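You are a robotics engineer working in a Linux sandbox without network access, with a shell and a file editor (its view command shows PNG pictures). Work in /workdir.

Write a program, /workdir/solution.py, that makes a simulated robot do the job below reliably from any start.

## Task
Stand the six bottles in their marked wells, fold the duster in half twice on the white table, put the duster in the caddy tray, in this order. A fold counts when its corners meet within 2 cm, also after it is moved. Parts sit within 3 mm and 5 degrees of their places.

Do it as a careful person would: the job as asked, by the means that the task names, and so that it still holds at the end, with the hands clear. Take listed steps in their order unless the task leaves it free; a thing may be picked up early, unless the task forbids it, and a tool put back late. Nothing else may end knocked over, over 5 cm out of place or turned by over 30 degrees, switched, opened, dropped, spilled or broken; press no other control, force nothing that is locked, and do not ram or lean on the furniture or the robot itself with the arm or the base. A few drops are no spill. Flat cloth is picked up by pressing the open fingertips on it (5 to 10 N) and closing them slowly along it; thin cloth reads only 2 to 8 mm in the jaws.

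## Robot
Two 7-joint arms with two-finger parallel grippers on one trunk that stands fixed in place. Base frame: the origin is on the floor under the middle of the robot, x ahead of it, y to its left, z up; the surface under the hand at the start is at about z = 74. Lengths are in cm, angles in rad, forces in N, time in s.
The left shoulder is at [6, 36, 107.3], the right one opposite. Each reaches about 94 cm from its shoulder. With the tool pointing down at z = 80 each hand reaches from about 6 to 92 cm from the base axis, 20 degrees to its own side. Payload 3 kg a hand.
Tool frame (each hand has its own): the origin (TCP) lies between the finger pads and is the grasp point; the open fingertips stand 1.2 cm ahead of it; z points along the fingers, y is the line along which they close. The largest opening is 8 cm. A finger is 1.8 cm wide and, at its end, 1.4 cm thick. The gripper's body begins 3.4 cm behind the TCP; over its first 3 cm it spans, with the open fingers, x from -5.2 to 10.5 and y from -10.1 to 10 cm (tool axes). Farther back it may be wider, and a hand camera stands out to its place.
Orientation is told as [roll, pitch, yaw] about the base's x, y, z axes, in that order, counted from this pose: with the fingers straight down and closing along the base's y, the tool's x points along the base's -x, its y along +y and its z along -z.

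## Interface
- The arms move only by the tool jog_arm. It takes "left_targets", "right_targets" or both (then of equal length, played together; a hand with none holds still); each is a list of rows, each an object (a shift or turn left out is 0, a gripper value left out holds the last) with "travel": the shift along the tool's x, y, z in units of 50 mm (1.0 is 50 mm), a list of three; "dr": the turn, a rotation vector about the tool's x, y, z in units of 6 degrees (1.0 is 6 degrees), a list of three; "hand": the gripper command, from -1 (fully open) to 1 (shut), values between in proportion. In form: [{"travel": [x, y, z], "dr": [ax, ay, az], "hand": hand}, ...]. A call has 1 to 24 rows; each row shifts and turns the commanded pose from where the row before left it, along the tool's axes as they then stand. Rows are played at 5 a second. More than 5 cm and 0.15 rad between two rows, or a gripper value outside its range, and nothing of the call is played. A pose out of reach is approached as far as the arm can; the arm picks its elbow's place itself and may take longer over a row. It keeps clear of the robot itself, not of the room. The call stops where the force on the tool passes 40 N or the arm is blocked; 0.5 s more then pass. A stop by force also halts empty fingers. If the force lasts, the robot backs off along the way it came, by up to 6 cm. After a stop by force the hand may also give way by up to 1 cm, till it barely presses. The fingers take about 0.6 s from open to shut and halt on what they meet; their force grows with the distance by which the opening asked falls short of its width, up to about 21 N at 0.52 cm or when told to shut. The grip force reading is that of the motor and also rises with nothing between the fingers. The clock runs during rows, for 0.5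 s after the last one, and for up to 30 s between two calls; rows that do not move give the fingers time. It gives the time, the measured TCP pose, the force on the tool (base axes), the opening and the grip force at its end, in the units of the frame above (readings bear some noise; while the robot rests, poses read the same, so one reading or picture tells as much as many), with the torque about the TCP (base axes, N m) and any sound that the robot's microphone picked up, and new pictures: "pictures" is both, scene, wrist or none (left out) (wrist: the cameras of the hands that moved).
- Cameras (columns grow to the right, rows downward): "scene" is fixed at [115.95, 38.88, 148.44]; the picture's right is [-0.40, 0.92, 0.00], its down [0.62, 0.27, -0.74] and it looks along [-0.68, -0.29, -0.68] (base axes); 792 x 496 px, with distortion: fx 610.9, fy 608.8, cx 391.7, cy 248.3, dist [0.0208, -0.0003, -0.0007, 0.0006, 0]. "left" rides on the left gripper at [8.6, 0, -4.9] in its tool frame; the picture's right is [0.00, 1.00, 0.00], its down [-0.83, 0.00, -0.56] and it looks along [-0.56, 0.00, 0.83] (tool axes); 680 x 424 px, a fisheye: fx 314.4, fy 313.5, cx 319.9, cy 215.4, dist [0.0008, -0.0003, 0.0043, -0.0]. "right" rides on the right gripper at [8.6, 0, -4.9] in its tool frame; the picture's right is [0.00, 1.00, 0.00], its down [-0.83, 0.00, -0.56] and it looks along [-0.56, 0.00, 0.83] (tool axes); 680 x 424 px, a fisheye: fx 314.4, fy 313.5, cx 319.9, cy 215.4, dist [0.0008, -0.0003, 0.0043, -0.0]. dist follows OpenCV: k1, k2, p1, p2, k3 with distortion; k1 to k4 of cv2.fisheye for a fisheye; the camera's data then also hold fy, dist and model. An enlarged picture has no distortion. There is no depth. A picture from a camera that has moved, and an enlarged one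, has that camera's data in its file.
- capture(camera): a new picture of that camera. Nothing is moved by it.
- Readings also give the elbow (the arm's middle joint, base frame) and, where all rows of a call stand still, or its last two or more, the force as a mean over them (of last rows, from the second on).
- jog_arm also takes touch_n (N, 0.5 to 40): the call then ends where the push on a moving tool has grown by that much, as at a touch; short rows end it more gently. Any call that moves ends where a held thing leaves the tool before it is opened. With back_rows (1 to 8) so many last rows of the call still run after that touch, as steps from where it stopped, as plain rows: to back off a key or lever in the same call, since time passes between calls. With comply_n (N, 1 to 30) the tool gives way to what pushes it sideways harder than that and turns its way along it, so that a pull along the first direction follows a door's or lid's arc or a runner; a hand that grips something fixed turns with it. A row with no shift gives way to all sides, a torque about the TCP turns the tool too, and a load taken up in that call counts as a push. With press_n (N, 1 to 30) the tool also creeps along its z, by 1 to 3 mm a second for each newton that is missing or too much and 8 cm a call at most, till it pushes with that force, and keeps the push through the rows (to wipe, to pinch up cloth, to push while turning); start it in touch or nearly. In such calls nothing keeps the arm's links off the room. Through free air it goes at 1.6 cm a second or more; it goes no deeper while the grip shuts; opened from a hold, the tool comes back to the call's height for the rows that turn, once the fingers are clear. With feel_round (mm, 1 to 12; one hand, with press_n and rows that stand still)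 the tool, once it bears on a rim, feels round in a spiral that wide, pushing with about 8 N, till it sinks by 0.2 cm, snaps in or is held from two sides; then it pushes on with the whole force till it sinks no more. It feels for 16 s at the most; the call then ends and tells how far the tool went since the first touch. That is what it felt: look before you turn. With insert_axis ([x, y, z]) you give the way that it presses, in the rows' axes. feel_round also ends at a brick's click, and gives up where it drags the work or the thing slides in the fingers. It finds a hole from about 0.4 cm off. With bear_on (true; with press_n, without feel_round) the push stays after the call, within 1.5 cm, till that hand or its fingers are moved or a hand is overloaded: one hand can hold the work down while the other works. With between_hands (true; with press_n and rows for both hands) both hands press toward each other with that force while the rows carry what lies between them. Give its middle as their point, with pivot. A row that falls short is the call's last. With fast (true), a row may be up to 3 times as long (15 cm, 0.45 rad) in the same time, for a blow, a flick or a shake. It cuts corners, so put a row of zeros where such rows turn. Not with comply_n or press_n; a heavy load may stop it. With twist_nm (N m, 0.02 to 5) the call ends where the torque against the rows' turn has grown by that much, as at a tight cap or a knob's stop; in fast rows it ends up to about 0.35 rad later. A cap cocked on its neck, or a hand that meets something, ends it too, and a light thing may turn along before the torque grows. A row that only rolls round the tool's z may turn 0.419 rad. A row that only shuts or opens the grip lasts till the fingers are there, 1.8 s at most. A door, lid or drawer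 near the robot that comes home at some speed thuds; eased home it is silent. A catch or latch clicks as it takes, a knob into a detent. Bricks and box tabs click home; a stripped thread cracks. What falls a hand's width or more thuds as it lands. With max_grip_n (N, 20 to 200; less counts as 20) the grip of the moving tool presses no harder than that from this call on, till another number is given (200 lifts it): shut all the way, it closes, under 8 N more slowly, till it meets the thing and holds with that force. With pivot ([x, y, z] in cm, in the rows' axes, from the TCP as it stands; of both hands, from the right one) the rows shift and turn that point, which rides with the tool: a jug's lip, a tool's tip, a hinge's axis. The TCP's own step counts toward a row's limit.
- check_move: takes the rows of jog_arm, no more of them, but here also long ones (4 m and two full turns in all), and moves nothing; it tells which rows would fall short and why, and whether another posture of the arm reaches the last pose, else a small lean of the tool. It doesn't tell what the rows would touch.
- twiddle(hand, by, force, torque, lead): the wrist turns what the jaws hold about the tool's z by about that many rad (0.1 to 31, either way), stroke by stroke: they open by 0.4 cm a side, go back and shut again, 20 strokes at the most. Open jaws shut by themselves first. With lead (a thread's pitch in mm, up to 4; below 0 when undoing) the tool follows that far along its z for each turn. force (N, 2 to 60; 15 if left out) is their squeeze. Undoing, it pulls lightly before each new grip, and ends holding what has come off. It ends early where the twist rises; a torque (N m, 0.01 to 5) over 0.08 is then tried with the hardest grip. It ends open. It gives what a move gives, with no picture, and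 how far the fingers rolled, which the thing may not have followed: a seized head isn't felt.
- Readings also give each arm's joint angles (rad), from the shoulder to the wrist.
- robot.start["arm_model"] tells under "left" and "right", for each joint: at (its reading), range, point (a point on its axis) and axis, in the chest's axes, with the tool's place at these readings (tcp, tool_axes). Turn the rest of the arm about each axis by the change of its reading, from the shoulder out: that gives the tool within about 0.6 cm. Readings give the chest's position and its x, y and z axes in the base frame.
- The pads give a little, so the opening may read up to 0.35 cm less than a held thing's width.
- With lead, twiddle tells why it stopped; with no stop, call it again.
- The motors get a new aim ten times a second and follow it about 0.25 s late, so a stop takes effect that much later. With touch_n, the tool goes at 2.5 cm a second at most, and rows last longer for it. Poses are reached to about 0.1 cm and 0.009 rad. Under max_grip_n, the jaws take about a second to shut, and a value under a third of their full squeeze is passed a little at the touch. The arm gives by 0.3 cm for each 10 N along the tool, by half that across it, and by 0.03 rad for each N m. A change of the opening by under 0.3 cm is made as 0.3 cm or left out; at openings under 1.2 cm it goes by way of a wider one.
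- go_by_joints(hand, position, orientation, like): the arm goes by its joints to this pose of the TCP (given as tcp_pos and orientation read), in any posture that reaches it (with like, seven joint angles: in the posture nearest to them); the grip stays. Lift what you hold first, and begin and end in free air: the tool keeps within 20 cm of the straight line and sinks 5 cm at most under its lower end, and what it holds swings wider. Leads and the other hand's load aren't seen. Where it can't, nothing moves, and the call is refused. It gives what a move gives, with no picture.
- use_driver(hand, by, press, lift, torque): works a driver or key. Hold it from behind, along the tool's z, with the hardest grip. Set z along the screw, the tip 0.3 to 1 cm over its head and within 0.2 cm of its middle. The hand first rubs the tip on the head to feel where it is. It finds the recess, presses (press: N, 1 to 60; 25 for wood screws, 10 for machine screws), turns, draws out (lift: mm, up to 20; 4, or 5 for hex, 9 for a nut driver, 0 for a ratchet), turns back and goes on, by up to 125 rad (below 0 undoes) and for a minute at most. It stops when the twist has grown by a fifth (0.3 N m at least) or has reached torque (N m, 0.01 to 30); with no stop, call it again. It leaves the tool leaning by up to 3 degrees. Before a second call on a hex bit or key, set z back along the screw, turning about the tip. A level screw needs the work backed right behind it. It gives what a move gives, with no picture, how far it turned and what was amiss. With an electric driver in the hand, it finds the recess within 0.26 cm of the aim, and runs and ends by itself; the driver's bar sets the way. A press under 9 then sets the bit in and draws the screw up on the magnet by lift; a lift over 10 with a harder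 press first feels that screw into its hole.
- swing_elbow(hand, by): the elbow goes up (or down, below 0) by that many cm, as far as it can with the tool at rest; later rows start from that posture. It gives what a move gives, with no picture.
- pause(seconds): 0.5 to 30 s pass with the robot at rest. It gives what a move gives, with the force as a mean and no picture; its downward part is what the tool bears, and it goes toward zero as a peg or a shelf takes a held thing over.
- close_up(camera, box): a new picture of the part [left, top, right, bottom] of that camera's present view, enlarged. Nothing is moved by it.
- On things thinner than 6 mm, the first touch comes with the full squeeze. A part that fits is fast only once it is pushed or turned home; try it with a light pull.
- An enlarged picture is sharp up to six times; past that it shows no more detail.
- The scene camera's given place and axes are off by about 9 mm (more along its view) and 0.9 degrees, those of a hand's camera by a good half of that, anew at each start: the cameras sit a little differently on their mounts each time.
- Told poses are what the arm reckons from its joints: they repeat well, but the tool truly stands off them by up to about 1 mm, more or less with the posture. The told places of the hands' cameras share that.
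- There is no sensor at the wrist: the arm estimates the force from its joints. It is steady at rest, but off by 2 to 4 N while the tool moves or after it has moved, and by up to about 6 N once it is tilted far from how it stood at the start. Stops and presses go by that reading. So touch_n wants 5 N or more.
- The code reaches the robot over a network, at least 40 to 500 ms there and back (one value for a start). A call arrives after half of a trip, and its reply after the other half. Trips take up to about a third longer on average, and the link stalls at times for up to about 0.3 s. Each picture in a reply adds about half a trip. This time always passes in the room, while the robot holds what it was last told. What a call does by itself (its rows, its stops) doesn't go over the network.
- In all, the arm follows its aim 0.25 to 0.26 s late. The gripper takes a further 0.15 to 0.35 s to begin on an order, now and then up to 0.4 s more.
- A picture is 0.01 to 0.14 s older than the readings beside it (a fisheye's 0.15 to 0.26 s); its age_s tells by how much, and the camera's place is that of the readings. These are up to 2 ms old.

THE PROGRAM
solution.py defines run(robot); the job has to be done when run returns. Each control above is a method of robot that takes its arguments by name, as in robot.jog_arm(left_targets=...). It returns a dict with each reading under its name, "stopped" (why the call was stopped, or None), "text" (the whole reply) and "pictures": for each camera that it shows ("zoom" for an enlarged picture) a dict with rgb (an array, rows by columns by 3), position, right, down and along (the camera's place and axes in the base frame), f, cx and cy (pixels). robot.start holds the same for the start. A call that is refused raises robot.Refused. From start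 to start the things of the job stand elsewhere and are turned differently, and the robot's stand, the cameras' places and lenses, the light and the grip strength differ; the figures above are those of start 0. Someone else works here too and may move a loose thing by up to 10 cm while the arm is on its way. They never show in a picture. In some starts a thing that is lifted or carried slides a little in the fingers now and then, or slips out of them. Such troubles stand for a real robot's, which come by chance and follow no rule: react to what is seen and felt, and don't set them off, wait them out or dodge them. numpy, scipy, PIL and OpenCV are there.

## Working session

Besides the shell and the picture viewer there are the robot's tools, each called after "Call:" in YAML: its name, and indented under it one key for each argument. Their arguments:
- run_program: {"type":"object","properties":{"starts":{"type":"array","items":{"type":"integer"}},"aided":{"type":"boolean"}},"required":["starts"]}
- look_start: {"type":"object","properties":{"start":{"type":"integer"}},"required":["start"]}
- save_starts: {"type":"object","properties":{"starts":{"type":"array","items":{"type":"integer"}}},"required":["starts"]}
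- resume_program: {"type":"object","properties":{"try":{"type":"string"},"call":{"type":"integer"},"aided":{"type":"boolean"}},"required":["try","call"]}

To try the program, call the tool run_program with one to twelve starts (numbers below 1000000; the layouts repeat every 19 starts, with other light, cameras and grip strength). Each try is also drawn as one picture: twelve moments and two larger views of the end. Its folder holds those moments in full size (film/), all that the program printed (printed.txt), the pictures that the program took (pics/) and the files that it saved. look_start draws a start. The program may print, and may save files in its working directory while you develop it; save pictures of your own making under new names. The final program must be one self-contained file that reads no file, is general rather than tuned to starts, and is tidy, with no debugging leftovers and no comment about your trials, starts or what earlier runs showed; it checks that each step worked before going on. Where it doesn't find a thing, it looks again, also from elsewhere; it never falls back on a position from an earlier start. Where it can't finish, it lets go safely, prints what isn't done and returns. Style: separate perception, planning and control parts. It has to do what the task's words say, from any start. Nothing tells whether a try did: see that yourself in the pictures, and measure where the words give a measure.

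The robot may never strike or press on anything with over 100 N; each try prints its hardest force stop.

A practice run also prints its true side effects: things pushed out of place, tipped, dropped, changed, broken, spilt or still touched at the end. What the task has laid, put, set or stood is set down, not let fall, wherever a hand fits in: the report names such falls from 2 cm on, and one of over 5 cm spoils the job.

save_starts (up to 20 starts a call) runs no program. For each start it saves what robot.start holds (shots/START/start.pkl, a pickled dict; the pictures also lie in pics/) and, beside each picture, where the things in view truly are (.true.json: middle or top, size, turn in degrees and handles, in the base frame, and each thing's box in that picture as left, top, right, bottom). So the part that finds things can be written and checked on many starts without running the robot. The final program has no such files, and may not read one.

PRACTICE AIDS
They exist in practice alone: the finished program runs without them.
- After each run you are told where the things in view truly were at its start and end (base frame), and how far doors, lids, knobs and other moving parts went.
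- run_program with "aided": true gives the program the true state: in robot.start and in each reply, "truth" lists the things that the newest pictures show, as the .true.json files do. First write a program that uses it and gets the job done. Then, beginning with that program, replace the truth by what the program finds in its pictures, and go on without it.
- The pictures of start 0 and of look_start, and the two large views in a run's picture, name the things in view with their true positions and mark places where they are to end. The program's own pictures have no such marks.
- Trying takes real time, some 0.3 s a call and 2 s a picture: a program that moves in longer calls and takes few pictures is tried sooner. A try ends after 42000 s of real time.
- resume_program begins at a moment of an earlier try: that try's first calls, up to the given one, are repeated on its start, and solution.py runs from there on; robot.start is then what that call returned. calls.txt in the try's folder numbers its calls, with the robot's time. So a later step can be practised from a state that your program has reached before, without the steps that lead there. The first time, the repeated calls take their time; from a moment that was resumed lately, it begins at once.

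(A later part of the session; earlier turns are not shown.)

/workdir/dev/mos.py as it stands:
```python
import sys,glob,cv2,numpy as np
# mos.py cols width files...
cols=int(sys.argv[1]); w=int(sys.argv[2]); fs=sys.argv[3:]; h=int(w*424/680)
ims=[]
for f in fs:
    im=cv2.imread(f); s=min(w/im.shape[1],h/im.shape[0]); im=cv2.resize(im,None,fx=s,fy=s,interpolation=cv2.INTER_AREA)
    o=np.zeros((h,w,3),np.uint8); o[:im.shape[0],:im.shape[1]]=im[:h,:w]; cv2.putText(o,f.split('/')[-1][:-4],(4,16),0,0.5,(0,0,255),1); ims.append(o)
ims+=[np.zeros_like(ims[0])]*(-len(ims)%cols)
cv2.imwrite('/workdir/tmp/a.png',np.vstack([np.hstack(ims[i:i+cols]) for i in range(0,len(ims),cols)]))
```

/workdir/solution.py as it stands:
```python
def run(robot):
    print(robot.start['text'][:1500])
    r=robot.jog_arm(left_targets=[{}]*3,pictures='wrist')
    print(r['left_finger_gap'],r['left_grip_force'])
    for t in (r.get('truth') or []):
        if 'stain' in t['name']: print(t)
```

```bash
cd /workdir; for s in 22 28; do echo == $s; grep -v "stop stopped" runs/032_start$s/log.txt | cut -c1-170 | grep -v "feel False" | head -75; done
```

```text
== 22
[26] mount [-0.1  -0.11 -0.34] [-0.38  0.91  0.67] [39.4   8.21 -0.   77.01] [39.5, 8.3, 75.5]
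[38] survey edge 32.95982738635958 [0.208, 0.539, -0.22, 1.58, 0.136, 1.04, -1.628]
    oil [54.02 25.03 82.61] err [ 0.02 -0.17  0.01] tilt 0
    cleaner [70.25 25.33 82.61] err [-0.05 -0.17  0.01] tilt 0
    navy paint [38.65 27.94 81.61] err [-0.05 -0.06  0.01] tilt 0
    grey paint [88.59 19.02 81.61] err [ 0.49 -0.38  0.01] tilt 0
    stain [62.42 28.13 82.11] err [ 0.12 -0.17  0.06] tilt 0
    glue [45.41 25.7  82.61] err [-0.09 -0.1   0.01] tilt 0
[43] sight navy paint [38.66 27.89 79.81] yaw 0.0 z [ 0.  0. -1.] err [-0.04 -0.11  0.01] tilt 0
[50] took navy paint [ 0.01 -0.17 -1.73] 2.77 err [-0.06 -0.15  0.01] tilt 0 [0.503, 0.126, -0.201, 2.896, 0.222, 0.124, 0.089]
[53] held dtop [-0.15 -0.04  0.09] dfoot [-0.04 -0.02  0.09] err [ 0.09 -0.12 -0.04] tilt 0 2.77
[60]   feel True [ 0.1  -0.04  0.66]
[63] seated navy paint
[65] sight glue [45.41 25.72 80.81] yaw 0.0 z [ 0.  0. -1.] err [-0.09 -0.08  0.01] tilt 0
[71] took glue [-0.05 -0.22 -1.79] 1.98 err [-0.04 -0.31  0.01] tilt 2 [0.515, 0.206, -0.218, 2.686, 0.182, 0.257, 0.131]
[74] held dtop [-0.03 -0.    0.03] dfoot [-0.03  0.03  0.03] err [ 0.04 -0.29 -0.08] tilt 3 1.98
[81]   feel True [-0.01 -0.05  3.04]
[87]   feel True [0.08 0.08 3.02]
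[90]   feel True [-0.03 -0.03  3.04]
[96]   feel True [0.01 0.03 3.04]
[101]   feel True [ 0.04 -0.03  3.02]
[105] held dtop [-0.02 -0.02 -0.07] dfoot [ 0.13  0.   -0.08] err [ 0.01 -0.26  0.04] tilt 3 1.98
[109]   feel True [-0.01 -0.01  3.01]
[115]   feel True [ 0.09 -0.01  3.02]
[120]   feel True [ 0.05 -0.01  3.01]
[126]   feel True [0.05 0.05 3.02]
[131]   feel True [0.01 0.03 2.97]
[135] held dtop [-0.32 -0.02  0.02] dfoot [ 0.36  0.03 -0.01] err [ 0.1  -0.27 -0.09] tilt 4 1.98
[144]   feel True [ 0.03 -0.06  2.96]
[149]   feel True [ 0.01 -0.03  2.96]
[155]   feel True [ 0.02 -0.01  3.  ]
[161]   feel True [-0.01 -0.06  2.96]
[169]   feel True [ 0.15 -0.02  0.62]
[171] seated glue
[175] sight oil [53.97 25.08 80.81] yaw 0.0 z [ 0.  0. -1.] err [-0.03 -0.12  0.01] tilt 0
[182] took oil [-0.   -0.2  -1.85] 3.38 err [ 0.03 -0.17  0.01] tilt 0 [-1.777, -0.749, 2.093, 2.321, 1.1, 0.726, -0.517]
[185] held dtop [-0.01  0.02  0.02] dfoot [-0.02  0.03  0.02] err [-0.   -0.21 -0.03] tilt 0 3.38
[193]   feel True [-0.    0.    0.71]
[195] seated oil
[198] sight stain [62.3  28.18 80.31] yaw 0.0 z [ 0.  0. -1.] err [ 0.   -0.12  0.06] tilt 0
[204] took stain [-0.03 -0.19 -1.84] 2.23 err [ 0.06 -0.21 -0.04] tilt 1 [-2.026, -0.883, 2.155, 2.056, 1.058, 0.834, -0.52]
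[207] held dtop [-0.02 -0.01  0.04] dfoot [0.04 0.1  0.04] err [ 0.   -0.18 -0.02] tilt 1 2.23
[216]   feel True [ 0.05 -0.02  0.68]
[219] seated stain
[222] sight cleaner [70.24 25.32 80.81] yaw 0.0 z [ 0.  0. -1.] err [-0.06 -0.18  0.01] tilt 0
[229] took cleaner [-0.04 -0.18 -1.79] 2.99 err [ 0.02 -0.2   0.01] tilt 0 [-2.157, -1.028, 2.176, 1.728, 1.018, 0.972, -0.393]
[232] held dtop [-0.02 -0.    0.02] dfoot [0.04 0.01 0.02] err [ 0.01 -0.22 -0.08] tilt 0 2.99
[241]   feel True [0.01 0.05 0.69]
[243] seated cleaner
[248] sight grey paint [88.05 19.3  79.51] yaw -0.2 z [ 0.29 -0.06 -0.96] err [-0.05 -0.1   0.01] tilt 0
[254] took grey paint [-0.67 -0.17 -2.03] 2.48 err [ 0.01 -0.17  0.01] tilt 0 [-2.538, -1.41, 2.272, 0.869, 1.061, 0.894, -0.34]
[258] held dtop [-0.09 -0.    0.03] dfoot [-0.04  0.03  0.01] err [ 0.06 -0.15  0.  ] tilt 0 2.48
[261]   feel True [0.01 0.01 0.48]
[266] sight grey paint [71.97 28.   79.81] yaw 0.0 z [ 0.  0. -1.] err [-0.03 -0.1   0.01] tilt 0
[272] took grey paint [ 0.04 -0.18 -1.79] 2.48 err [-0.02 -0.16  0.01] tilt 1 [-2.262, -1.042, 2.231, 1.667, 0.984, 0.958, -0.41]
[276] held dtop [-0.16 -0.02  0.11] dfoot [-0.06  0.05  0.11] err [ 0.04 -0.18 -0.08] tilt 1 2.48
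[285]   feel True [ 0.01 -0.06  0.68]
[287] seated grey paint
[291] cloth [[84.4, 20.3], [55.8, 17.6], [58.5, -11.6], [87.5, -8.6]] [28.73 29.32 29.15 29.07] area 863 
      true [[84.8, 20.6, 74.1], [55.6, 17.6, 74.2], [58.4, -11.9, 74.1], [88.0, -8.8, 74.2]] top 74.4 AB 29.4 CD 29.8 AD 29.6 BC 29.6 AC 41.9 BD 41.8
[314] pinched [(array([70.63, 14.08, 75.53]), 0.43), (array([72.65, -5.23, 75.56]), 0.36)]
Traceback (most recent call last):
  File "solution.py", line 1073, in run
    try: _run(robot)
         ~~~~^^^^^^^
  File "solution.py", line 1022, in run
    DusterWork(arms, place).run()
    ~~~~~~~~~~~~~~~~~~~~~~~~~~~^^
  File "solution.py", line 1008, in run
    self.fold_first(cloth)
    ~~~~~~~~~~~~~~~^^^^^^^
  File "solution.py", line 940, in fold_first
    arms.park()
    ~~~~~~~~~^^
  File "solution.py", line 670, in park
== 28
[27] mount [ 0.12  0.19 -0.69] [ 0.71 -0.07 -0.39] [39.49  3.29  0.01 77.01] [39.5, 3.3, 75.5]
[41] survey edge 28.090435830664177 [0.29, 0.548, -0.232, 1.566, 0.133, 1.044, -1.548]
    oil [69.04 19.69 82.61] err [ 0.14 -0.01  0.01] tilt 0
    cleaner [57.64 18.71 82.61] err [-0.06  0.01  0.01] tilt 0
    navy paint [34.83 24.24 81.61] err [-0.07 -0.06  0.01] tilt 0
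    grey paint [83.61 20.86 81.61] err [0.11 0.06 0.01] tilt 0
    stain [75.19 22.42 82.11] err [0.19 0.02 0.06] tilt 0
    glue [52.5  23.95 82.61] err [ 0.   -0.05  0.01] tilt 0
[47] sight navy paint [34.92 24.34 79.81] yaw 0.0 z [ 0.  0. -1.] err [0.02 0.04 0.01] tilt 0
[55] took navy paint [-0.18 -0.1  -1.79] 2.78 err [ 0.18 -0.01  0.01] tilt 0 [0.569, 0.087, -0.14, 2.971, 0.154, 0.084, 0.281]
[58] held dtop [ 0.12 -0.01 -0.11] dfoot [ 0.17  0.02 -0.11] err [ 0.07 -0.02  0.06] tilt 0 2.78
[66]   feel True [0.11 0.03 3.04]
[72]   feel True [ 0.1  -0.    3.01]
[79]   feel True [0.1  0.02 3.02]
[85]   feel True [ 0.02 -0.05  3.02]
[92]   feel True [ 0.04 -0.    3.01]
[96] held dtop [-0.05 -0.01 -0.1 ] dfoot [ 0.47  0.03 -0.12] err [0.13 0.   0.11] tilt 4 2.78
[106]   feel True [ 0.05 -0.05  0.79]
[108] seated navy paint
[111] sight glue [52.53 24.01 80.81] yaw 0.0 z [ 0.  0. -1.] err [0.03 0.01 0.01] tilt 0
[118] took glue [-0.22 -0.12 -1.76] 1.99 err [0.24 0.01 0.01] tilt 2 [0.45, 0.333, -0.171, 2.454, 0.148, 0.36, 0.148]
[123] held dtop [0.18 0.03 0.26] dfoot [0.22 0.07 0.26] err [ 0.   -0.05  0.15] tilt 0 1.98
[133]   feel True [ 0.07 -0.01  0.82]
[136] seated glue
[139] sight cleaner [57.72 18.77 80.81] yaw 0.0 z [ 0.  0. -1.] err [0.02 0.07 0.01] tilt 0
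[146] took cleaner [-0.19 -0.12 -1.81] 2.99 err [0.19 0.07 0.01] tilt 0 [0.428, 0.452, -0.098, 2.227, 0.096, 0.468, 0.257]
[150] held dtop [ 0.05  0.02 -0.05] dfoot [ 0.15  0.05 -0.05] err [0.18 0.05 0.09] tilt 0 2.99
[157]   feel True [ 0.04 -0.04  3.06]
[166]   feel True [ 0.04 -0.02  0.71]
[168] seated cleaner
[172] sight oil [68.98 19.75 80.81] yaw 0.0 z [ 0.  0. -1.] err [0.08 0.05 0.01] tilt 0
[179] took oil [-0.14 -0.08 -1.75] 3.41 err [0.25 0.03 0.01] tilt 1 [0.318, 0.677, -0.068, 1.805, 0.07, 0.663, 0.208]
[183] held dtop [ 0.15 -0.   -0.15] dfoot [ 0.15  0.03 -0.15] err [ 0.02 -0.02  0.11] tilt 1 3.41
[193]   feel True [ 0.01 -0.06  0.83]
[195] seated oil
[199] sight stain [75.1  22.42 80.31] yaw 0.0 z [ 0.  0. -1.] err [0.1  0.02 0.06] tilt 0
[206] took stain [-0.11 -0.09 -1.83] 2.26 err [ 0.22  0.05 -0.04] tilt 1 [0.232, 0.831, -0.047, 1.532, 0.045, 0.785, 0.169]
[210] held dtop [ 0.1  -0.02 -0.07] dfoot [ 0.14  0.04 -0.07] err [0.07 0.   0.03] tilt 1 2.26
[218]   feel True [-0.02 -0.01  3.1 ]
[226]   feel True [ 0.03 -0.03  0.68]
[229] seated stain
[234] sight grey paint [83.56 20.8  79.81] yaw 0.0 z [ 0.  0. -1.] err [0.06 0.   0.01] tilt 0
[241] took grey paint [-0.14 -0.08 -1.85] 2.48 err [0.17 0.06 0.01] tilt 0 [0.183, 1.196, 0.017, 0.864, -0.016, 1.082, 0.197]
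[246] held dtop [ 0.35 -0.01  0.42] dfoot [ 0.25 -0.02  0.42] err [-0.09  0.02  0.28] tilt 0 2.44
[254]   feel True [-0.05 -0.06  1.02]
[256] seated grey paint
[261] cloth [[83.0, 12.3], [54.3, 11.8], [54.9, -17.6], [84.0, -16.6]] [28.7  29.41 29.12 28.92] area 864 
      true [[83.7, 12.6, 74.1], [54.4, 12.1, 74.2], [54.7, -17.7, 74.1], [84.5, -17.0, 74.2]] top 74.9 AB 29.3 CD 29.8 AD 29.6 BC 29.8 AC 41.9 BD 41.9
[275] pinched [(array([68.86,  7.4 , 75.42]), 0.22), (array([ 69.44, -12.42,  75.54]), 0.22)]
[299] cloth [[70.3, 29.1], [56.6, 29.9], [56.9, 0.8], [71.1, 1.3]] [13.72 29.1  14.21 27.81] area 406 
      true [[71.4, 30.0, 72.9], [70.9, 30.0, 72.5], [71.0, 1.0, 74.1], [71.4, 1.0, 74.3]] top 75.3 AB 0.6 CD 0.4 AD 29.0 BC 29.0 AC 29.0 BD 29.1
[306] clamped [63.42 29.41 74.5 ] 0.29 [-0.2, -1.3, 5.6]
[310] lower end [63.95 13.73 74.21] [63.49 34.09 88.13] 0.29 
      true [[71.5, 33.6, 88.7], [71.1, 33.8, 88.4], [70.8, 14.0, 74.1], [71.3, 14.1, 74.3]] top 89.2 AB 0.5 CD 0.5 AD 24.2 BC 24.4 AC 24.5 BD 24.2
[314] lower end [63.85 15.68 74.21] [63.5  36.14 88.24] 0.29 
      true [[71.5, 35.6, 88.8], [71.1, 35.8, 88.6], [70.7, 15.9, 74.1], [71.2, 16.0, 74.3]] top 89.3 AB 0.5 CD 0.5 AD 24.4 BC 24.6 AC 24.6 BD 24.4
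[317] lower end [63.85 15.98 74.21] [63.5  29.13 88.51] 0.29 
      true [[71.4, 28.1, 89.1], [71.0, 29.5, 89.0], [70.7, 15.9, 74.1], [71.2, 16.0, 74.3]] top 89.7 AB 1.5 CD 0.5 AD 19.1 BC 20.2 AC 19.3 BD 20.0
[327] cloth [[70.7, 30.3], [56.3, 29.2], [57.5, 14.5], [71.7, 15.8]] [14.44 14.75 14.26 14.53] area 221 
      true [[71.9, 15.6, 74.4], [71.9, 16.2, 74.7], [70.8, 16.0, 74.1], [71.2, 16.1, 74.2]] top 75.3 AB 0.7 CD 0.4 AD 0.9 BC 1.3 AC 1.2 BD 0.9
[336] clamped [63.57 29.56 74.61] 0.51 [0.6, -0.5, 5.9]
[355] cloth [[46.7, 7.9], [32.4, 8.6], [32.1, -6.4], [46.2, -5.7]] [14.32 15.   14.12 13.61] area 214 
      true [[46.8, 8.1, 75.0], [46.8, 7.9, 75.3], [46.0, 7.5, 74.7], [46.5, 7.5, 74.9]] top 76.6 AB 0.4 CD 0.5 AD 0.7 BC 1.1 AC 1.0 BD 0.6
```

```bash
cd /workdir; for s in 21 26 27 30 31 35 37; do echo == $s; grep -E "held|Looking|feel True.* 2\.[0-9]+\]" runs/032_start$s/log.txt | cut -c1-150; done
```

```text
== 21
[51] held dtop [ 0.19  0.02 -0.09] dfoot [ 0.01 -0.06 -0.09] err [-0.12  0.08  0.02] tilt 1 1.98
[74] held dtop [ 0.07 -0.   -0.05] dfoot [-0.04 -0.01 -0.06] err [-0.04  0.07  0.04] tilt 1 3.35
[98] held dtop [ 0.03  0.01 -0.05] dfoot [-0.06 -0.03 -0.05] err [-0.05  0.08  0.02] tilt 1 2.77
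[122] held dtop [ 0.07  0.03 -0.03] dfoot [ 0.03  0.03 -0.03] err [ 0.01  0.04 -0.05] tilt 0 2.98
[146] held dtop [ 0.14 -0.02 -0.14] dfoot [-0.05 -0.01 -0.15] err [-0.13  0.09  0.09] tilt 0 2.48
[170] held dtop [ 0.09 -0.   -0.06] dfoot [-0.02 -0.06 -0.06] err [0.01 0.07 0.03] tilt 0 2.23
== 26
[51] held dtop [-0.08  0.01  0.06] dfoot [-0.05 -0.01  0.06] err [ 0.05  0.06 -0.13] tilt 0 2.77
[74] held dtop [ 0.08  0.03 -0.04] dfoot [-0.01  0.02 -0.04] err [-0.01  0.07  0.01] tilt 0 1.98
[99] held dtop [-0.08 -0.    0.07] dfoot [-0.05 -0.06  0.07] err [ 0.1   0.06 -0.11] tilt 1 2.24
[123] held dtop [ 0.02 -0.03 -0.02] dfoot [-0.07 -0.03 -0.02] err [ 0.03  0.09 -0.06] tilt 0 3.42
[146] held dtop [-0.02  0.07 -0.02] dfoot [-0.09  0.06 -0.02] err [ 0.02  0.13 -0.04] tilt 0 2.47
[171] held dtop [0.05 0.01 0.01] dfoot [ 0.   -0.03  0.01] err [-0.08  0.09 -0.01] tilt 1 3.0
== 27
[56] held dtop [-0.15 -0.03  0.16] dfoot [-0.02 -0.02  0.16] err [ 0.05  0.08 -0.2 ] tilt 0 2.76
[80] held dtop [-0.34  0.03  0.24] dfoot [-0.1  -0.05  0.23] err [ 0.17  0.06 -0.26] tilt 1 2.24
[105] held dtop [-0.15 -0.    0.11] dfoot [-0.06 -0.07  0.11] err [ 0.01  0.1  -0.1 ] tilt 1 1.99
[131] held dtop [-0.14  0.03  0.13] dfoot [-0.12  0.04  0.13] err [ 0.08  0.12 -0.16] tilt 0 3.36
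[157] held dtop [ 0.03  0.01 -0.02] dfoot [-0.05  0.02 -0.02] err [-0.05  0.09 -0.02] tilt 0 2.48
[186] held dtop [-0.45 -0.02  0.4 ] dfoot [-0.06 -0.04  0.39] err [ 0.21  0.05 -0.4 ] tilt 0 2.97
== 30
[61] held dtop [-0.27 -0.01  0.17] dfoot [-0.13  0.    0.17] err [ 0.26  0.01 -0.15] tilt 0 2.77
[88] held dtop [-0.25 -0.01  0.14] dfoot [-0.07  0.04  0.14] err [ 0.29 -0.02 -0.11] tilt 1 1.99
[116] held dtop [-0.11  0.01  0.06] dfoot [-0.08 -0.    0.06] err [ 0.19 -0.03 -0.11] tilt 0 3.38
[141] held dtop [-0.21  0.01  0.15] dfoot [-0.06  0.04  0.15] err [ 0.26 -0.02 -0.17] tilt 1 2.25
[170] held dtop [-0.25  0.01  0.17] dfoot [-0.08  0.01  0.17] err [ 0.23 -0.02 -0.19] tilt 0 3.0
[200] held dtop [-0.01  0.02 -0.02] dfoot [-0.04  0.03 -0.  ] err [ 0.19 -0.    0.05] tilt 0 2.56
[221] held dtop [-0.06 -0.01  0.06] dfoot [-0.05  0.02  0.06] err [ 0.14 -0.06 -0.09] tilt 1 2.5
== 31
[55] held dtop [-0.09 -0.03  0.05] dfoot [-0.05 -0.01  0.05] err [ 0.14 -0.04 -0.05] tilt 0 2.79
[80] held dtop [ 0.01 -0.02  0.01] dfoot [-0.01  0.    0.01] err [ 0.07 -0.11 -0.02] tilt 0 3.01
[105] held dtop [-0.12  0.02  0.06] dfoot [-0.06  0.01  0.06] err [ 0.11 -0.05 -0.04] tilt 0 1.98
[130] held dtop [-0.13 -0.01  0.08] dfoot [-0.05  0.04  0.08] err [ 0.19 -0.02 -0.08] tilt 1 2.26
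[157] held dtop [ 0.01  0.03 -0.02] dfoot [-0.02  0.03 -0.02] err [ 0.04 -0.03 -0.02] tilt 0 3.41
[182] held dtop [ 0.01  0.03 -0.01] dfoot [-0.07  0.03 -0.01] err [ 0.02 -0.02  0.04] tilt 0 2.48
== 35
[54] held dtop [ 0.15  0.04 -0.1 ] dfoot [ 0.    0.03 -0.11] err [-0.16  0.13  0.03] tilt 0 2.76
[78] held dtop [ 0.19  0.01 -0.16] dfoot [-0.05  0.1  -0.16] err [-0.13  0.02  0.03] tilt 1 1.97
[104] held dtop [ 0.16 -0.03 -0.13] dfoot [-0.05 -0.08 -0.13] err [-0.1   0.05  0.06] tilt 1 2.22
[130] held dtop [ 0.04  0.04 -0.03] dfoot [-0.06  0.04 -0.03] err [-0.05  0.09 -0.03] tilt 0 3.35
[158] held dtop [ 0.23 -0.03 -0.14] dfoot [-0.01 -0.03 -0.15] err [-0.16  0.01  0.15] tilt 0 2.46
[186] held dtop [-0.05  0.03  0.  ] dfoot [-0.03  0.05 -0.02] err [-0.02  0.07 -0.05] tilt 0 3.02
[207] held dtop [ 0.11  0.01 -0.1 ] dfoot [-0.04 -0.   -0.11] err [-0.07  0.06  0.07] tilt 0 2.95
== 37
[55] held dtop [-0.03 -0.    0.04] dfoot [-0.04  0.    0.04] err [ 0.12 -0.11 -0.01] tilt 0 3.37
[78] held dtop [-0.01 -0.04 -0.01] dfoot [-0.03  0.04 -0.01] err [ 0.09 -0.15 -0.  ] tilt 2 1.98
[104] held dtop [-0.    0.03  0.04] dfoot [-0.02  0.05  0.04] err [ 0.05 -0.08 -0.02] tilt 0 2.77
[129] held dtop [-0.09  0.02  0.05] dfoot [-0.07  0.12  0.05] err [ 0.11 -0.13  0.01] tilt 1 2.24
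[160] held dtop [ 0.16  0.03 -0.08] dfoot [-0.02  0.03 -0.08] err [ 0.03 -0.09  0.15] tilt 0 2.48
[187] held dtop [ 0.12 -0.    0.3 ] dfoot [0.   0.01 0.34] err [ 0.04 -0.09  0.06] tilt 0 2.97
[205] held dtop [-0.11 -0.02  0.06] dfoot [-0.08  0.01  0.06] err [ 0.15 -0.07 -0.01] tilt 1 3.0
```

```bash
cd /workdir; grep -l feel_round runs/*/solution.py dev/*.py | head; ls dev; grep -h -i "feel" runs/0[0-2]*/printed.txt | cut -c1-300 | head -20; ls runs/033_start24/pics runs/033_start24/film
```

```text
cal0.py
cam0.py
e1.py
e10.py
e11.py
e12.py
e13.py
e14.py
e15.py
e16.py
e2.py
e3.py
e4.py
e5.py
e6.py
e7.py
e8.py
e9.py
lay.py
lib0.py
mos.py
stack.py
runs/033_start24/film:
00_0s.png
01_7s.png
02_12s.png
03_12s.png
04_19s.png
05_24s.png
06_30s.png
07_36s.png
08_41s.png
09_41s.png
10_47s.png
11_51s.png

runs/033_start24/pics:
035_left.json
035_left.png
```

View /workdir/runs/033_start24/film.png

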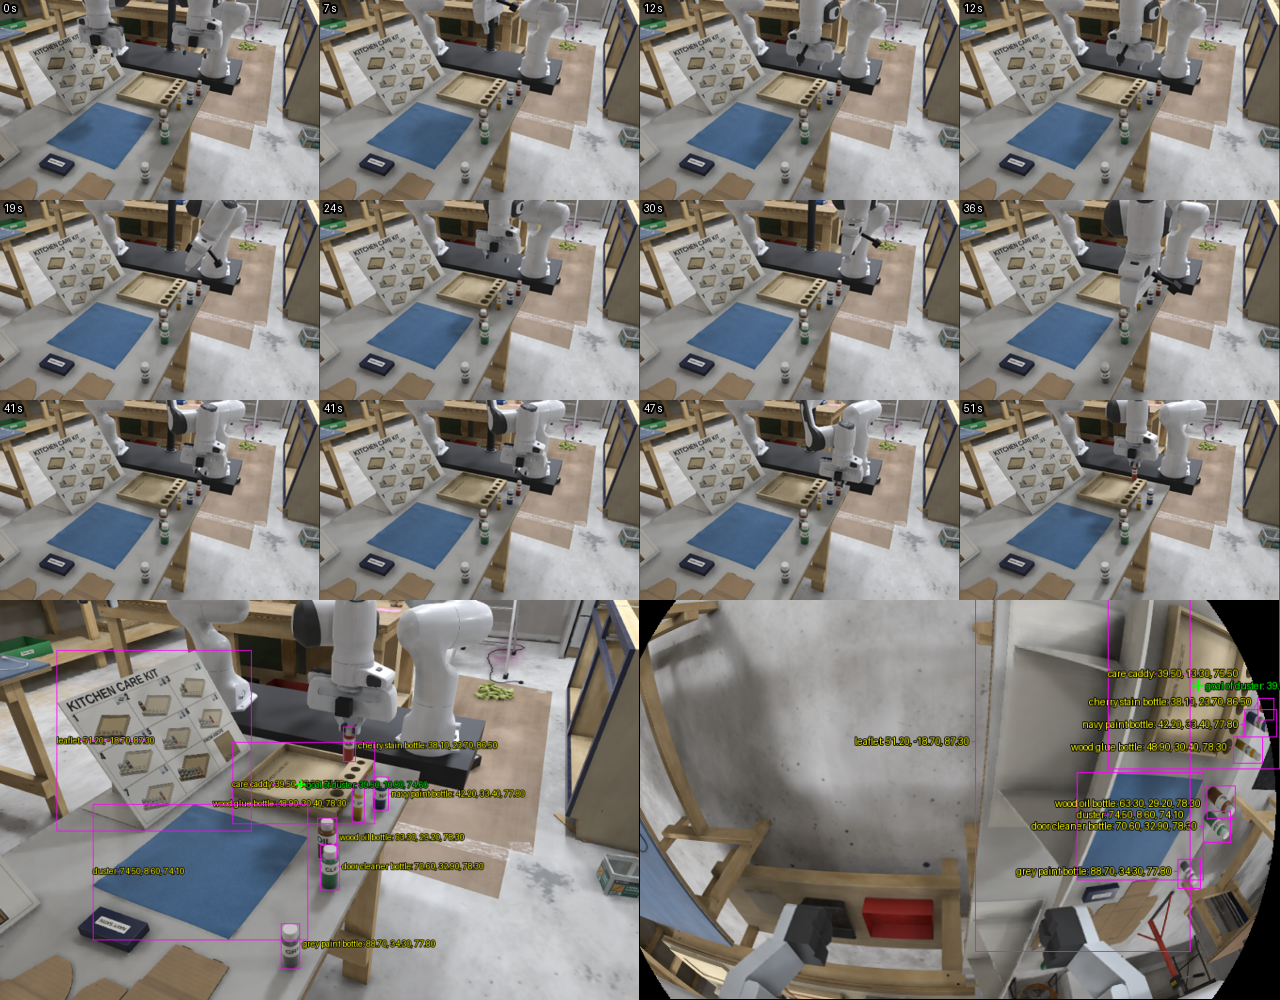

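```bash
cd /workdir; for s in 21 26 27 35 37; do echo == $s; sed -n '/cloth/,$p' runs/032_start$s/log.txt | grep -v "stop stopped" | cut -c1-175; done
```

```text
== 21
[185] cloth [[87.1, 3.4], [58.3, 4.7], [56.8, -24.5], [86.2, -25.7]] [28.83 29.24 29.42 29.11] area 869 
      true [[87.3, 3.6, 74.1], [58.0, 4.8, 74.2], [56.6, -24.9, 74.1], [86.4, -26.0, 74.2]] top 74.4 AB 29.3 CD 29.8 AD 29.6 BC 29.7 AC 41.9 BD 41.9
[201] pinched [(array([72.59, -0.81, 75.51]), 0.21), (array([ 71.8 , -20.36,  75.49]), 0.21)]
[223] cloth [[70.7, 19.4], [56.9, 19.6], [57.2, -9.1], [71.5, -8.7]] [13.8  28.7  14.31 28.11] area 411 
      true [[71.6, 20.1, 72.8], [71.0, 20.0, 72.5], [71.3, -9.0, 74.1], [71.5, -9.0, 74.3]] top 75.2 AB 0.7 CD 0.3 AD 29.1 BC 29.0 AC 29.1 BD 29.1
[230] clamped [63.89 19.44 74.59] 0.28 [-0.8, -1.3, 8.3]
[234] lower end [64.15  3.75 74.18] [63.78 24.1  87.91] 0.28 
      true [[71.6, 23.7, 87.9], [71.1, 24.1, 87.8], [71.2, 3.9, 74.1], [71.5, 4.0, 74.3]] top 88.7 AB 0.6 CD 0.4 AD 23.9 BC 24.4 AC 24.1 BD 24.2
[237] lower end [64.    5.92 74.18] [63.78 26.12 88.18] 0.28 
      true [[71.6, 25.8, 88.3], [71.1, 26.2, 88.1], [71.1, 6.0, 74.1], [71.4, 6.0, 74.3]] top 88.9 AB 0.7 CD 0.4 AD 24.3 BC 24.6 AC 24.4 BD 24.5
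[240] lower end [64.1   5.97 74.18] [63.78 19.17 88.49] 0.28 
      true [[71.0, 16.7, 88.5], [71.0, 18.4, 88.6], [71.1, 6.0, 74.1], [71.4, 6.0, 74.3]] top 89.4 AB 1.7 CD 0.4 AD 17.8 BC 19.1 AC 17.9 BD 18.9
[248] cloth [[70.9, 20.2], [56.6, 19.4], [57.4, 5.2], [71.9, 6.2]] [14.32 14.22 14.53 14.04] area 216 
      true [[71.8, 5.9, 74.4], [71.7, 6.4, 74.7], [71.1, 6.0, 74.1], [71.4, 6.1, 74.2]] top 75.2 AB 0.6 CD 0.3 AD 0.5 BC 0.9 AC 0.8 BD 0.7
[256] clamped [63.82 19.49 74.61] 0.47 [-0.5, -1.3, 7.3]
[276] cloth [[46.3, -2.3], [31.8, -1.3], [31.4, -16.3], [45.9, -16.4]] [14.53 15.01 14.5  14.11] area 216 
      true [[46.3, -2.1, 74.8], [46.3, -2.1, 75.1], [44.4, -2.1, 74.7], [45.2, -2.3, 74.8]] top 76.8 AB 0.3 CD 0.8 AD 1.1 BC 1.9 AC 1.9 BD 1.2
== 26
[186] cloth [[83.5, 12.5], [55.7, 5.4], [62.8, -22.9], [91.1, -15.6]] [28.69 29.18 29.23 29.11] area 864 
      true [[83.8, 12.8, 74.1], [55.4, 5.4, 74.2], [62.7, -23.3, 74.1], [91.5, -15.8, 74.2]] top 74.4 AB 29.3 CD 29.8 AD 29.6 BC 29.6 AC 41.8 BD 41.9
[200] pinched [(array([70.77,  4.44, 75.45]), 0.23), (array([ 75.96, -14.67,  75.54]), 0.23)]
[221] cloth [[70.6, 24.4], [56.7, 24.5], [57.1, -4.2], [71.4, -3.7]] [13.9  28.7  14.31 28.11] area 409 
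      true [[71.4, 25.1, 73.0], [71.0, 25.0, 72.6], [71.0, -4.2, 74.1], [71.5, -4.0, 74.3]] top 75.3 AB 0.6 CD 0.6 AD 29.1 BC 29.2 AC 29.3 BD 29.1
[228] clamped [63.66 24.46 74.56] 0.27 [4.0, 1.1, 1.1]
[232] lower end [64.25  8.8  74.14] [63.72 29.18 87.96] 0.27 
      true [[71.4, 29.9, 88.2], [66.2, 33.2, 84.3], [71.0, 8.9, 74.1], [71.6, 9.2, 74.3]] top 88.9 AB 7.3 CD 0.7 AD 24.9 BC 26.8 AC 25.3 BD 26.6
[234] lower end [64.25 11.05 74.14] [63.61 31.14 88.15] 0.27 
      true [[71.3, 31.8, 88.4], [66.1, 35.2, 84.6], [71.1, 11.3, 74.1], [71.6, 11.5, 74.3]] top 89.1 AB 7.3 CD 0.6 AD 24.7 BC 26.6 AC 25.0 BD 26.4
[238] lower end [64.25 11.27 74.14] [63.64 24.09 88.4 ] 0.27 
      true [[71.3, 23.0, 88.8], [66.4, 28.7, 85.6], [71.1, 11.3, 74.1], [71.6, 11.5, 74.3]] top 89.4 AB 8.2 CD 0.6 AD 18.5 BC 21.4 AC 18.8 BD 21.2
[246] cloth [[70.7, 25.1], [56.5, 24.2], [57.8, 10.0], [72.1, 11.4]] [14.23 14.26 14.37 13.77] area 214 
      true [[72.1, 11.1, 74.4], [72.2, 11.7, 74.7], [71.0, 11.2, 74.1], [71.5, 11.4, 74.2]] top 75.1 AB 0.7 CD 0.5 AD 0.7 BC 1.4 AC 1.1 BD 0.9
[253] clamped [63.66 24.5  74.36] 1.33 [4.1, -1.2, -3.0]
[272] cloth [[45.7, 3.5], [31.4, 3.4], [32.2, -11.8], [46.0, -10.2]] [14.3  15.22 13.89 13.7 ] area 216 
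      true [[45.9, 3.2, 74.9], [45.7, 3.5, 75.2], [44.6, 2.8, 74.7], [45.4, 2.4, 74.8]] top 76.8 AB 0.5 CD 0.9 AD 0.9 BC 1.4 AC 1.4 BD 1.2
== 27
[200] cloth [[87.9, 14.3], [59.3, 15.3], [58.1, -13.7], [87.2, -14.7]] [28.62 29.02 29.12 29.01] area 859 
      true [[88.2, 14.6, 74.1], [58.9, 15.4, 74.2], [57.9, -14.3, 74.1], [87.7, -15.0, 74.2]] top 74.4 AB 29.3 CD 29.8 AD 29.6 BC 29.7 AC 41.9 BD 41.9
[227] pinched [(array([73.52, 10.3 , 75.48]), 0.21), (array([72.85, -9.5 , 75.49]), 0.21)]
[250] cloth [[70.5, 29.2], [56.7, 29.8], [57.2, 0.9], [71.4, 1.5]] [13.81 28.9  14.21 27.71] area 407 
      true [[71.3, 30.1, 72.8], [70.8, 30.0, 72.5], [71.1, 0.8, 74.1], [71.7, 1.2, 74.3]] top 75.4 AB 0.6 CD 0.7 AD 28.9 BC 29.2 AC 29.3 BD 28.9
[256] clamped [63.62 29.45 74.55] 0.28 [-0.6, 0.4, 2.7]
[260] lower end [63.85 13.93 74.19] [63.71 34.12 87.98] 0.28 
      true [[71.4, 34.1, 88.3], [67.3, 38.5, 85.3], [70.7, 13.9, 74.1], [71.3, 14.3, 74.3]] top 89.0 AB 6.7 CD 0.7 AD 24.2 BC 27.2 AC 24.7 BD 26.9
[263] lower end [63.8  16.12 74.19] [63.53 35.95 88.22] 0.28 
      true [[71.3, 36.0, 88.6], [67.1, 40.4, 85.6], [70.7, 16.2, 74.1], [71.3, 16.6, 74.3]] top 89.3 AB 6.8 CD 0.7 AD 24.1 BC 27.0 AC 24.5 BD 26.7
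[266] lower end [63.9  16.28 74.19] [63.62 29.07 88.51] 0.28 
      true [[71.2, 27.7, 88.9], [67.7, 33.6, 86.4], [70.7, 16.2, 74.1], [71.3, 16.6, 74.3]] top 89.7 AB 7.3 CD 0.7 AD 18.3 BC 21.5 AC 18.7 BD 21.2
[276] cloth [[70.2, 29.9], [56.3, 29.5], [57.5, 15.2], [71.6, 16.5]] [13.91 14.35 14.16 13.47] area 210 
      true [[71.7, 16.3, 74.4], [71.8, 17.0, 74.7], [70.7, 16.1, 74.1], [71.3, 16.5, 74.2]] top 75.4 AB 0.8 CD 0.7 AD 0.5 BC 1.5 AC 1.1 BD 0.9
[284] clamped [63.25 29.66 74.43] 0.53 [-0.2, 2.6, 3.7]
[303] cloth [[46.8, 7.7], [32.1, 8.3], [31.9, -6.1], [46.5, -6.3]] [14.71 14.4  14.6  14.  ] area 215 
      true [[47.3, 7.3, 74.9], [46.9, 7.7, 75.2], [45.5, 7.7, 74.7], [46.4, 7.3, 74.8]] top 76.5 AB 0.6 CD 1.0 AD 0.9 BC 1.5 AC 1.9 BD 0.8
== 35
[222] cloth [[87.6, 7.6], [59.0, 10.4], [56.0, -18.9], [85.2, -21.6]] [28.74 29.45 29.32 29.3 ] area 868 
      true [[88.0, 7.6, 74.1], [58.8, 10.4, 74.2], [55.8, -19.1, 74.1], [85.4, -21.8, 74.2]] top 74.4 AB 29.3 CD 29.7 AD 29.5 BC 29.7 AC 41.8 BD 41.8
[237] pinched [(array([72.98,  4.04, 75.47]), 0.21), (array([ 71.26, -15.42,  75.48]), 0.2)]
[259] cloth [[70.5, 24.7], [57.1, 25.8], [57.1, -4.4], [71.5, -3.8]] [13.45 30.2  14.41 28.52] area 420 
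      true [[71.3, 25.1, 73.1], [70.8, 25.1, 72.9], [71.1, -4.2, 74.1], [71.6, -4.1, 74.3]] top 75.3 AB 0.5 CD 0.5 AD 29.2 BC 29.3 AC 29.3 BD 29.2
[267] clamped [63.82 24.64 74.53] 0.27 [-1.4, 2.9, 6.2]
[271] lower end [63.85  9.11 74.15] [63.82 29.16 87.91] 0.26 
      true [[71.3, 28.7, 88.1], [66.9, 33.6, 85.2], [70.8, 9.4, 74.1], [71.3, 9.5, 74.3]] top 88.7 AB 7.2 CD 0.5 AD 23.6 BC 26.9 AC 23.8 BD 26.8
[274] lower end [63.85 11.   74.15] [63.79 30.88 88.2 ] 0.26 
      true [[71.3, 30.5, 88.4], [66.9, 35.3, 85.6], [70.8, 11.4, 74.1], [71.3, 11.5, 74.3]] top 89.0 AB 7.1 CD 0.5 AD 23.7 BC 26.8 AC 23.9 BD 26.7
[277] lower end [67.35 13.98 74.15] [63.73 24.12 88.45] 0.26 
      true [[71.0, 22.5, 88.7], [67.2, 28.6, 86.2], [70.8, 11.4, 74.1], [71.3, 11.5, 74.3]] top 89.2 AB 7.6 CD 0.5 AD 18.1 BC 21.3 AC 18.3 BD 21.2
[286] cloth [[72.7, 24.0], [56.9, 24.6], [56.6, 11.4], [71.2, 11.6]] [15.81 13.2  14.6  12.49] area 226 
      true [[75.5, 15.5, 74.1], [75.3, 16.6, 74.2], [70.8, 11.3, 74.1], [71.3, 11.4, 74.3]] top 76.3 AB 1.1 CD 0.5 AD 5.9 BC 7.0 AC 6.3 BD 6.6
[294] clamped [64.92 24.88 74.51] 0.59 [-2.6, 7.4, 3.1]
[313] cloth [[42.0, 5.4], [29.8, 1.5], [31.6, -12.1], [46.1, -8.6]] [12.81 13.72 14.92 14.59] area 219 
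      true [[42.2, 5.6, 74.7], [41.1, 5.7, 74.9], [42.9, 1.7, 74.7], [43.7, 1.7, 74.9]] top 78.2 AB 1.1 CD 0.8 AD 4.2 BC 4.4 AC 4.0 BD 4.8
== 37
[221] cloth [[83.0, 16.4], [54.7, 11.7], [59.3, -17.2], [88.1, -12.3]] [28.69 29.26 29.21 29.15] area 864 
      true [[83.2, 16.8, 74.1], [54.4, 11.8, 74.2], [59.2, -17.5, 74.1], [88.5, -12.4, 74.2]] top 74.4 AB 29.2 CD 29.7 AD 29.7 BC 29.7 AC 41.9 BD 41.8
[235] pinched [(array([69.68,  9.27, 75.47]), 0.2), (array([73.07, -9.95, 75.53]), 0.2)]
[260] cloth [[70.9, 29.4], [57.6, 30.9], [56.9, 0.8], [71.1, 0.9]] [13.38 30.11 14.2  28.5 ] area 415 
      true [[71.5, 30.1, 73.2], [70.9, 30.1, 72.8], [71.0, 0.9, 74.1], [71.4, 1.0, 74.3]] top 75.3 AB 0.7 CD 0.5 AD 29.1 BC 29.2 AC 29.2 BD 29.1
[267] clamped [64.32 29.32 74.54] 0.26 [1.7, -3.0, 3.5]
[271] lower end [64.   13.85 74.21] [64.15 34.   88.1 ] 0.26 
      true [[71.4, 33.5, 88.6], [70.7, 34.8, 88.6], [70.9, 14.2, 74.1], [71.4, 14.3, 74.3]] top 89.3 AB 1.5 CD 0.5 AD 23.9 BC 25.2 AC 24.1 BD 25.0
[273] lower end [63.95 15.83 74.21] [64.26 35.81 88.23] 0.26 
      true [[71.5, 35.3, 88.7], [70.8, 36.6, 88.7], [70.9, 16.1, 74.1], [71.4, 16.2, 74.3]] top 89.4 AB 1.5 CD 0.5 AD 23.9 BC 25.2 AC 24.1 BD 25.0
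[277] lower end [63.95 15.96 74.21] [64.29 29.01 88.49] 0.26 
      true [[71.4, 27.5, 89.0], [70.8, 29.7, 89.1], [70.9, 16.1, 74.1], [71.4, 16.2, 74.3]] top 89.6 AB 2.3 CD 0.5 AD 18.5 BC 20.2 AC 18.8 BD 20.0
[285] cloth [[70.9, 29.7], [56.6, 29.5], [56.7, 15.6], [71.0, 15.7]] [14.3 13.9 14.3 14. ] area 210 
      true [[71.0, 15.7, 74.5], [70.8, 16.3, 74.7], [70.9, 16.1, 74.1], [71.4, 16.3, 74.2]] top 75.8 AB 0.7 CD 0.5 AD 0.8 BC 0.6 AC 0.6 BD 0.8
[292] clamped [63.78 29.23 74.41] 1.29 [1.9, -1.5, -1.3]
[311] cloth [[47.5, 4.3], [34.2, 8.1], [30.1, -5.5], [44.8, -9.4]] [13.83 14.2  15.21 13.96] area 215 
      true [[47.8, 4.5, 74.7], [47.6, 3.9, 75.0], [43.5, 6.1, 74.7], [46.1, 5.5, 74.7]] top 77.2 AB 0.7 CD 2.7 AD 2.0 BC 4.7 AC 4.6 BD 2.2
```

```bash
cd /workdir/runs; f=""; for s in 37 26 21 27; do f="$f $(ls 032_start$s/pics/*_left.png | tail -2)"; done; python /workdir/dev/mos.py 2 680 $f
```

```text
(no output)
```

View /workdir/tmp/a.png

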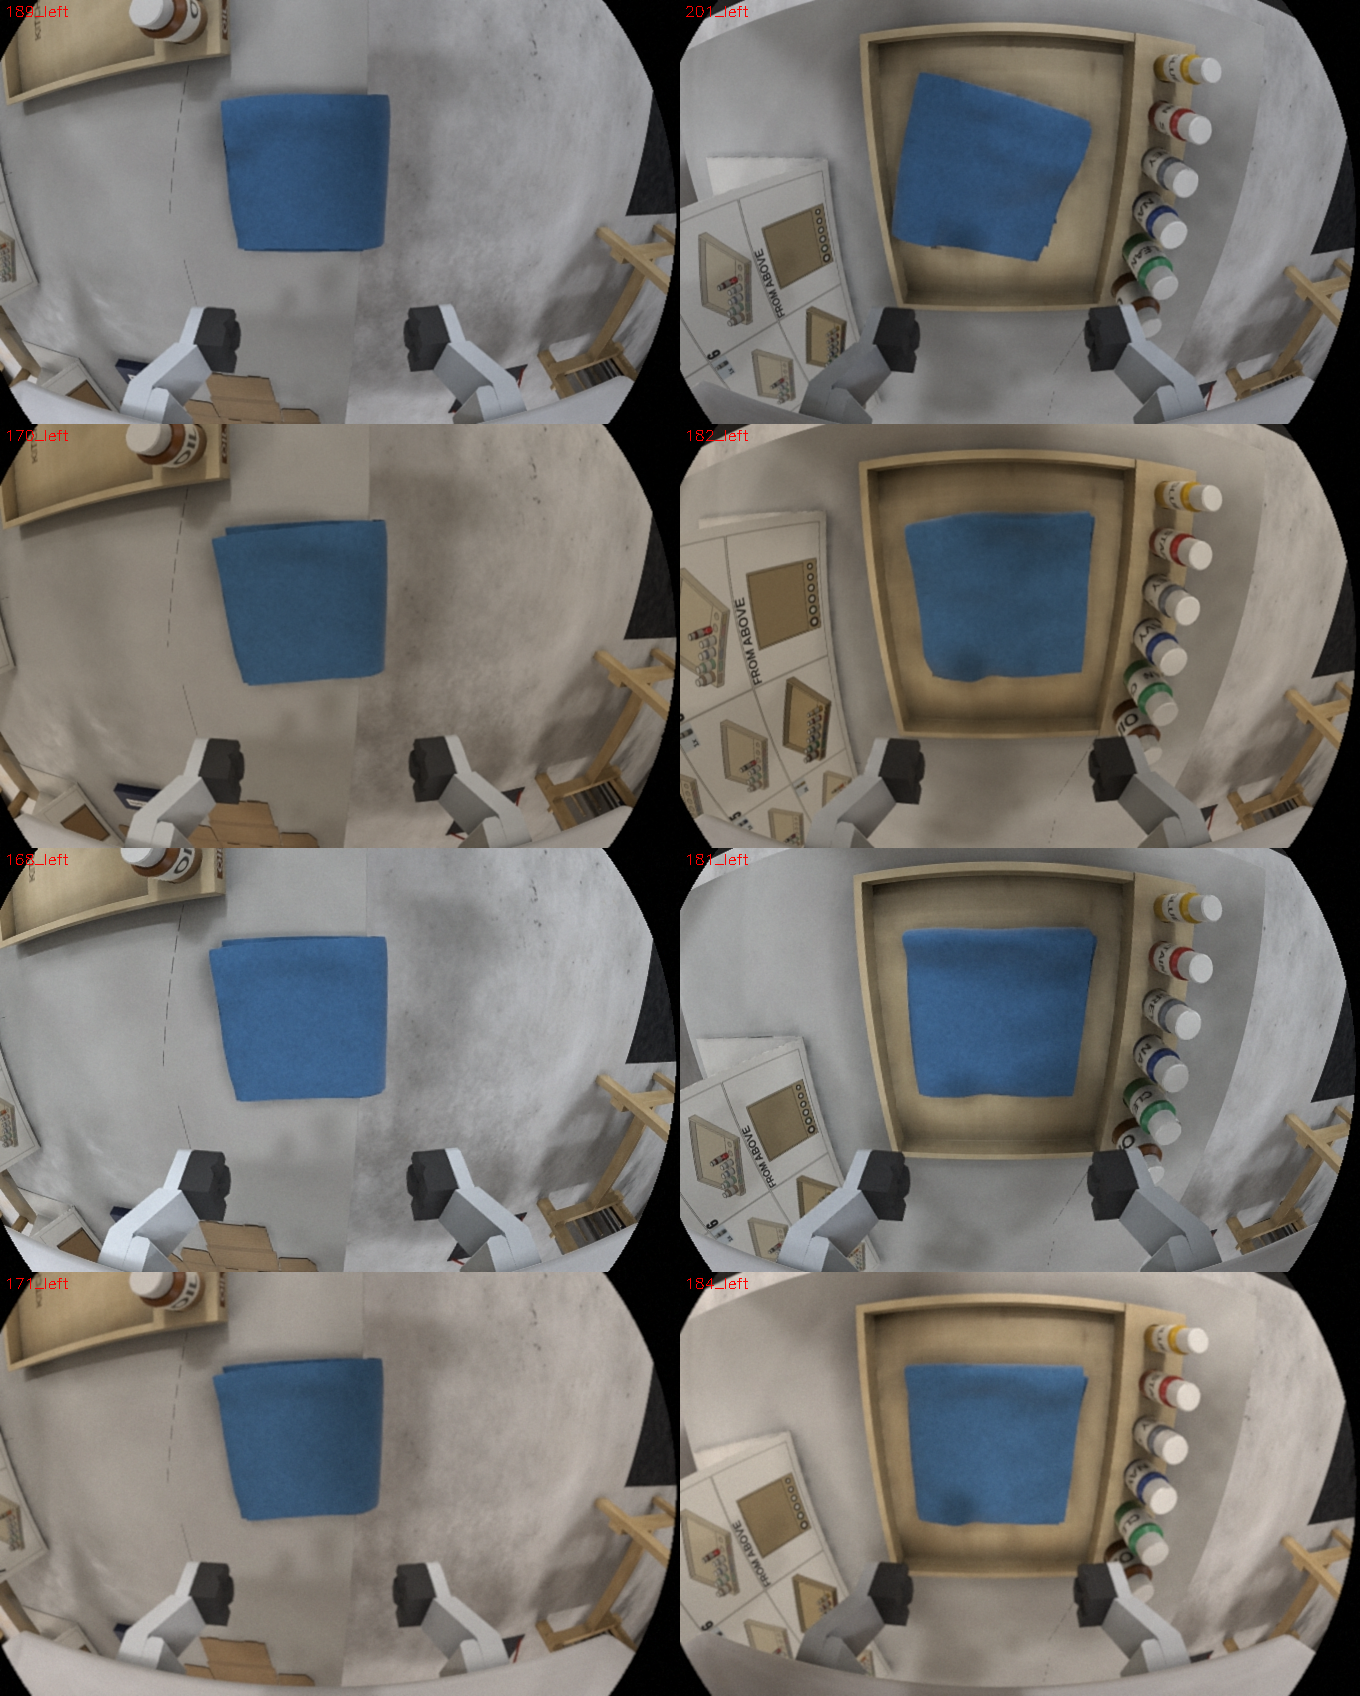

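```bash
cd /workdir/runs; f=""; for s in 35 21; do f="$f $(ls 032_start$s/pics/*_left.png | tail -6 | head -4)"; done; echo $f; python /workdir/dev/mos.py 4 400 $f; cat /workdir/src/t0.py; tail -32 032_start21/calls.txt | tr '\n' ';'
```

```text
032_start35/pics/167_left.png 032_start35/pics/173_left.png 032_start35/pics/176_left.png 032_start35/pics/178_left.png 032_start21/pics/151_left.png 032_start21/pics/158_left.png 032_start21/pics/160_left.png 032_start21/pics/163_left.png
from p0 import *
import json,glob,sys,pickle
def load(path):
    d=json.load(open(path[:-4]+'.json')); d['rgb']=cv2.imread(path)[...,::-1].copy(); return d
if __name__=='__main__':
  for run,y0,sel in (('030_start7',-5,slice(1,9)),('030_start11',-10,slice(1,9)),('005_start0',0,slice(1,None))):
    pics=[load(f) for f in sorted(glob.glob(f'../runs/{run}/pics/*left.png'))[sel]]
    mount=np.zeros(6); W=np.array([[39.5+k.well_offset,y0+3.3+WELL_ROW,77] for k in KINDS])
    for it in range(3):
        obs=[]; rad=[[] for k in KINDS]
        for i,p in enumerate(pics):
            v=View(p,mount)
            for j,k in enumerate(KINDS):
                x,g=fit_well(v,k,W[j],(14,8,4,2,2) if it==0 else (4,2,2),0.1)
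                if g>0.75: obs.append((i,j,v.project(at_height(x,W[j][2])))); rad[j].append(x[2])
        views=lambda m:[View({**p,'rgb':np.full((2,2,3),200)},m) for p in pics]
        def res(x):
            vs=views(x[:6]); out=[]
            for i,j,uv in obs: out+=list((vs[i].on_plane(uv,x[6])[:2]-x[7+2*j:9+2*j])/0.03)
            return np.r_[out,x[:3]/0.4,x[3:6]/0.007,(x[6]-77)/1]
        r=least_squares(res,np.r_[mount,77,W[:,:2].ravel()],loss='soft_l1'); mount=r.x[:6]; W=at_height(r.x[7:].reshape(6,2),r.x[6])
        C=np.linalg.inv(r.jac.T@r.jac)
        print(run,len(obs),np.round(mount,4),'z',round(r.x[6],3),'rms',round(np.std(r.fun[:-7])*.03,3),np.round(np.sqrt(np.diag(C))[:9],3))
    print(np.round(W[:,0]-39.5,3),np.round(W[:,1]-y0-3.3,3),[round(np.median(a),3) for a in rad])
    np.save(f'../tmp/mount_{run}.npy',mount)
117 212.2 s jog_arm;118 214.0 s jog_arm;119 215.7 s jog_arm;120 218.9 s jog_arm;121 222.1 s jog_arm;122 223.3 s jog_arm;123 225.3 s jog_arm;124 226.7 s jog_arm;125 228.2 s jog_arm;126 229.8 s jog_arm;127 232.7 s jog_arm;128 233.9 s jog_arm;129 235.4 s jog_arm;130 236.7 s jog_arm;131 238.5 s jog_arm;132 239.7 s jog_arm;133 242.6 s jog_arm;134 244.0 s jog_arm;135 245.6 s jog_arm;136 246.9 s jog_arm;137 248.2 s jog_arm;138 251.0 s jog_arm;139 252.5 s jog_arm;140 254.7 s jog_arm;141 256.1 s jog_arm;142 259.7 s jog_arm;143 263.7 s jog_arm;144 268.5 s jog_arm;145 269.9 s jog_arm;146 271.5 s jog_arm;147 274.7 s jog_arm;148 275.9 s jog_arm;
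```

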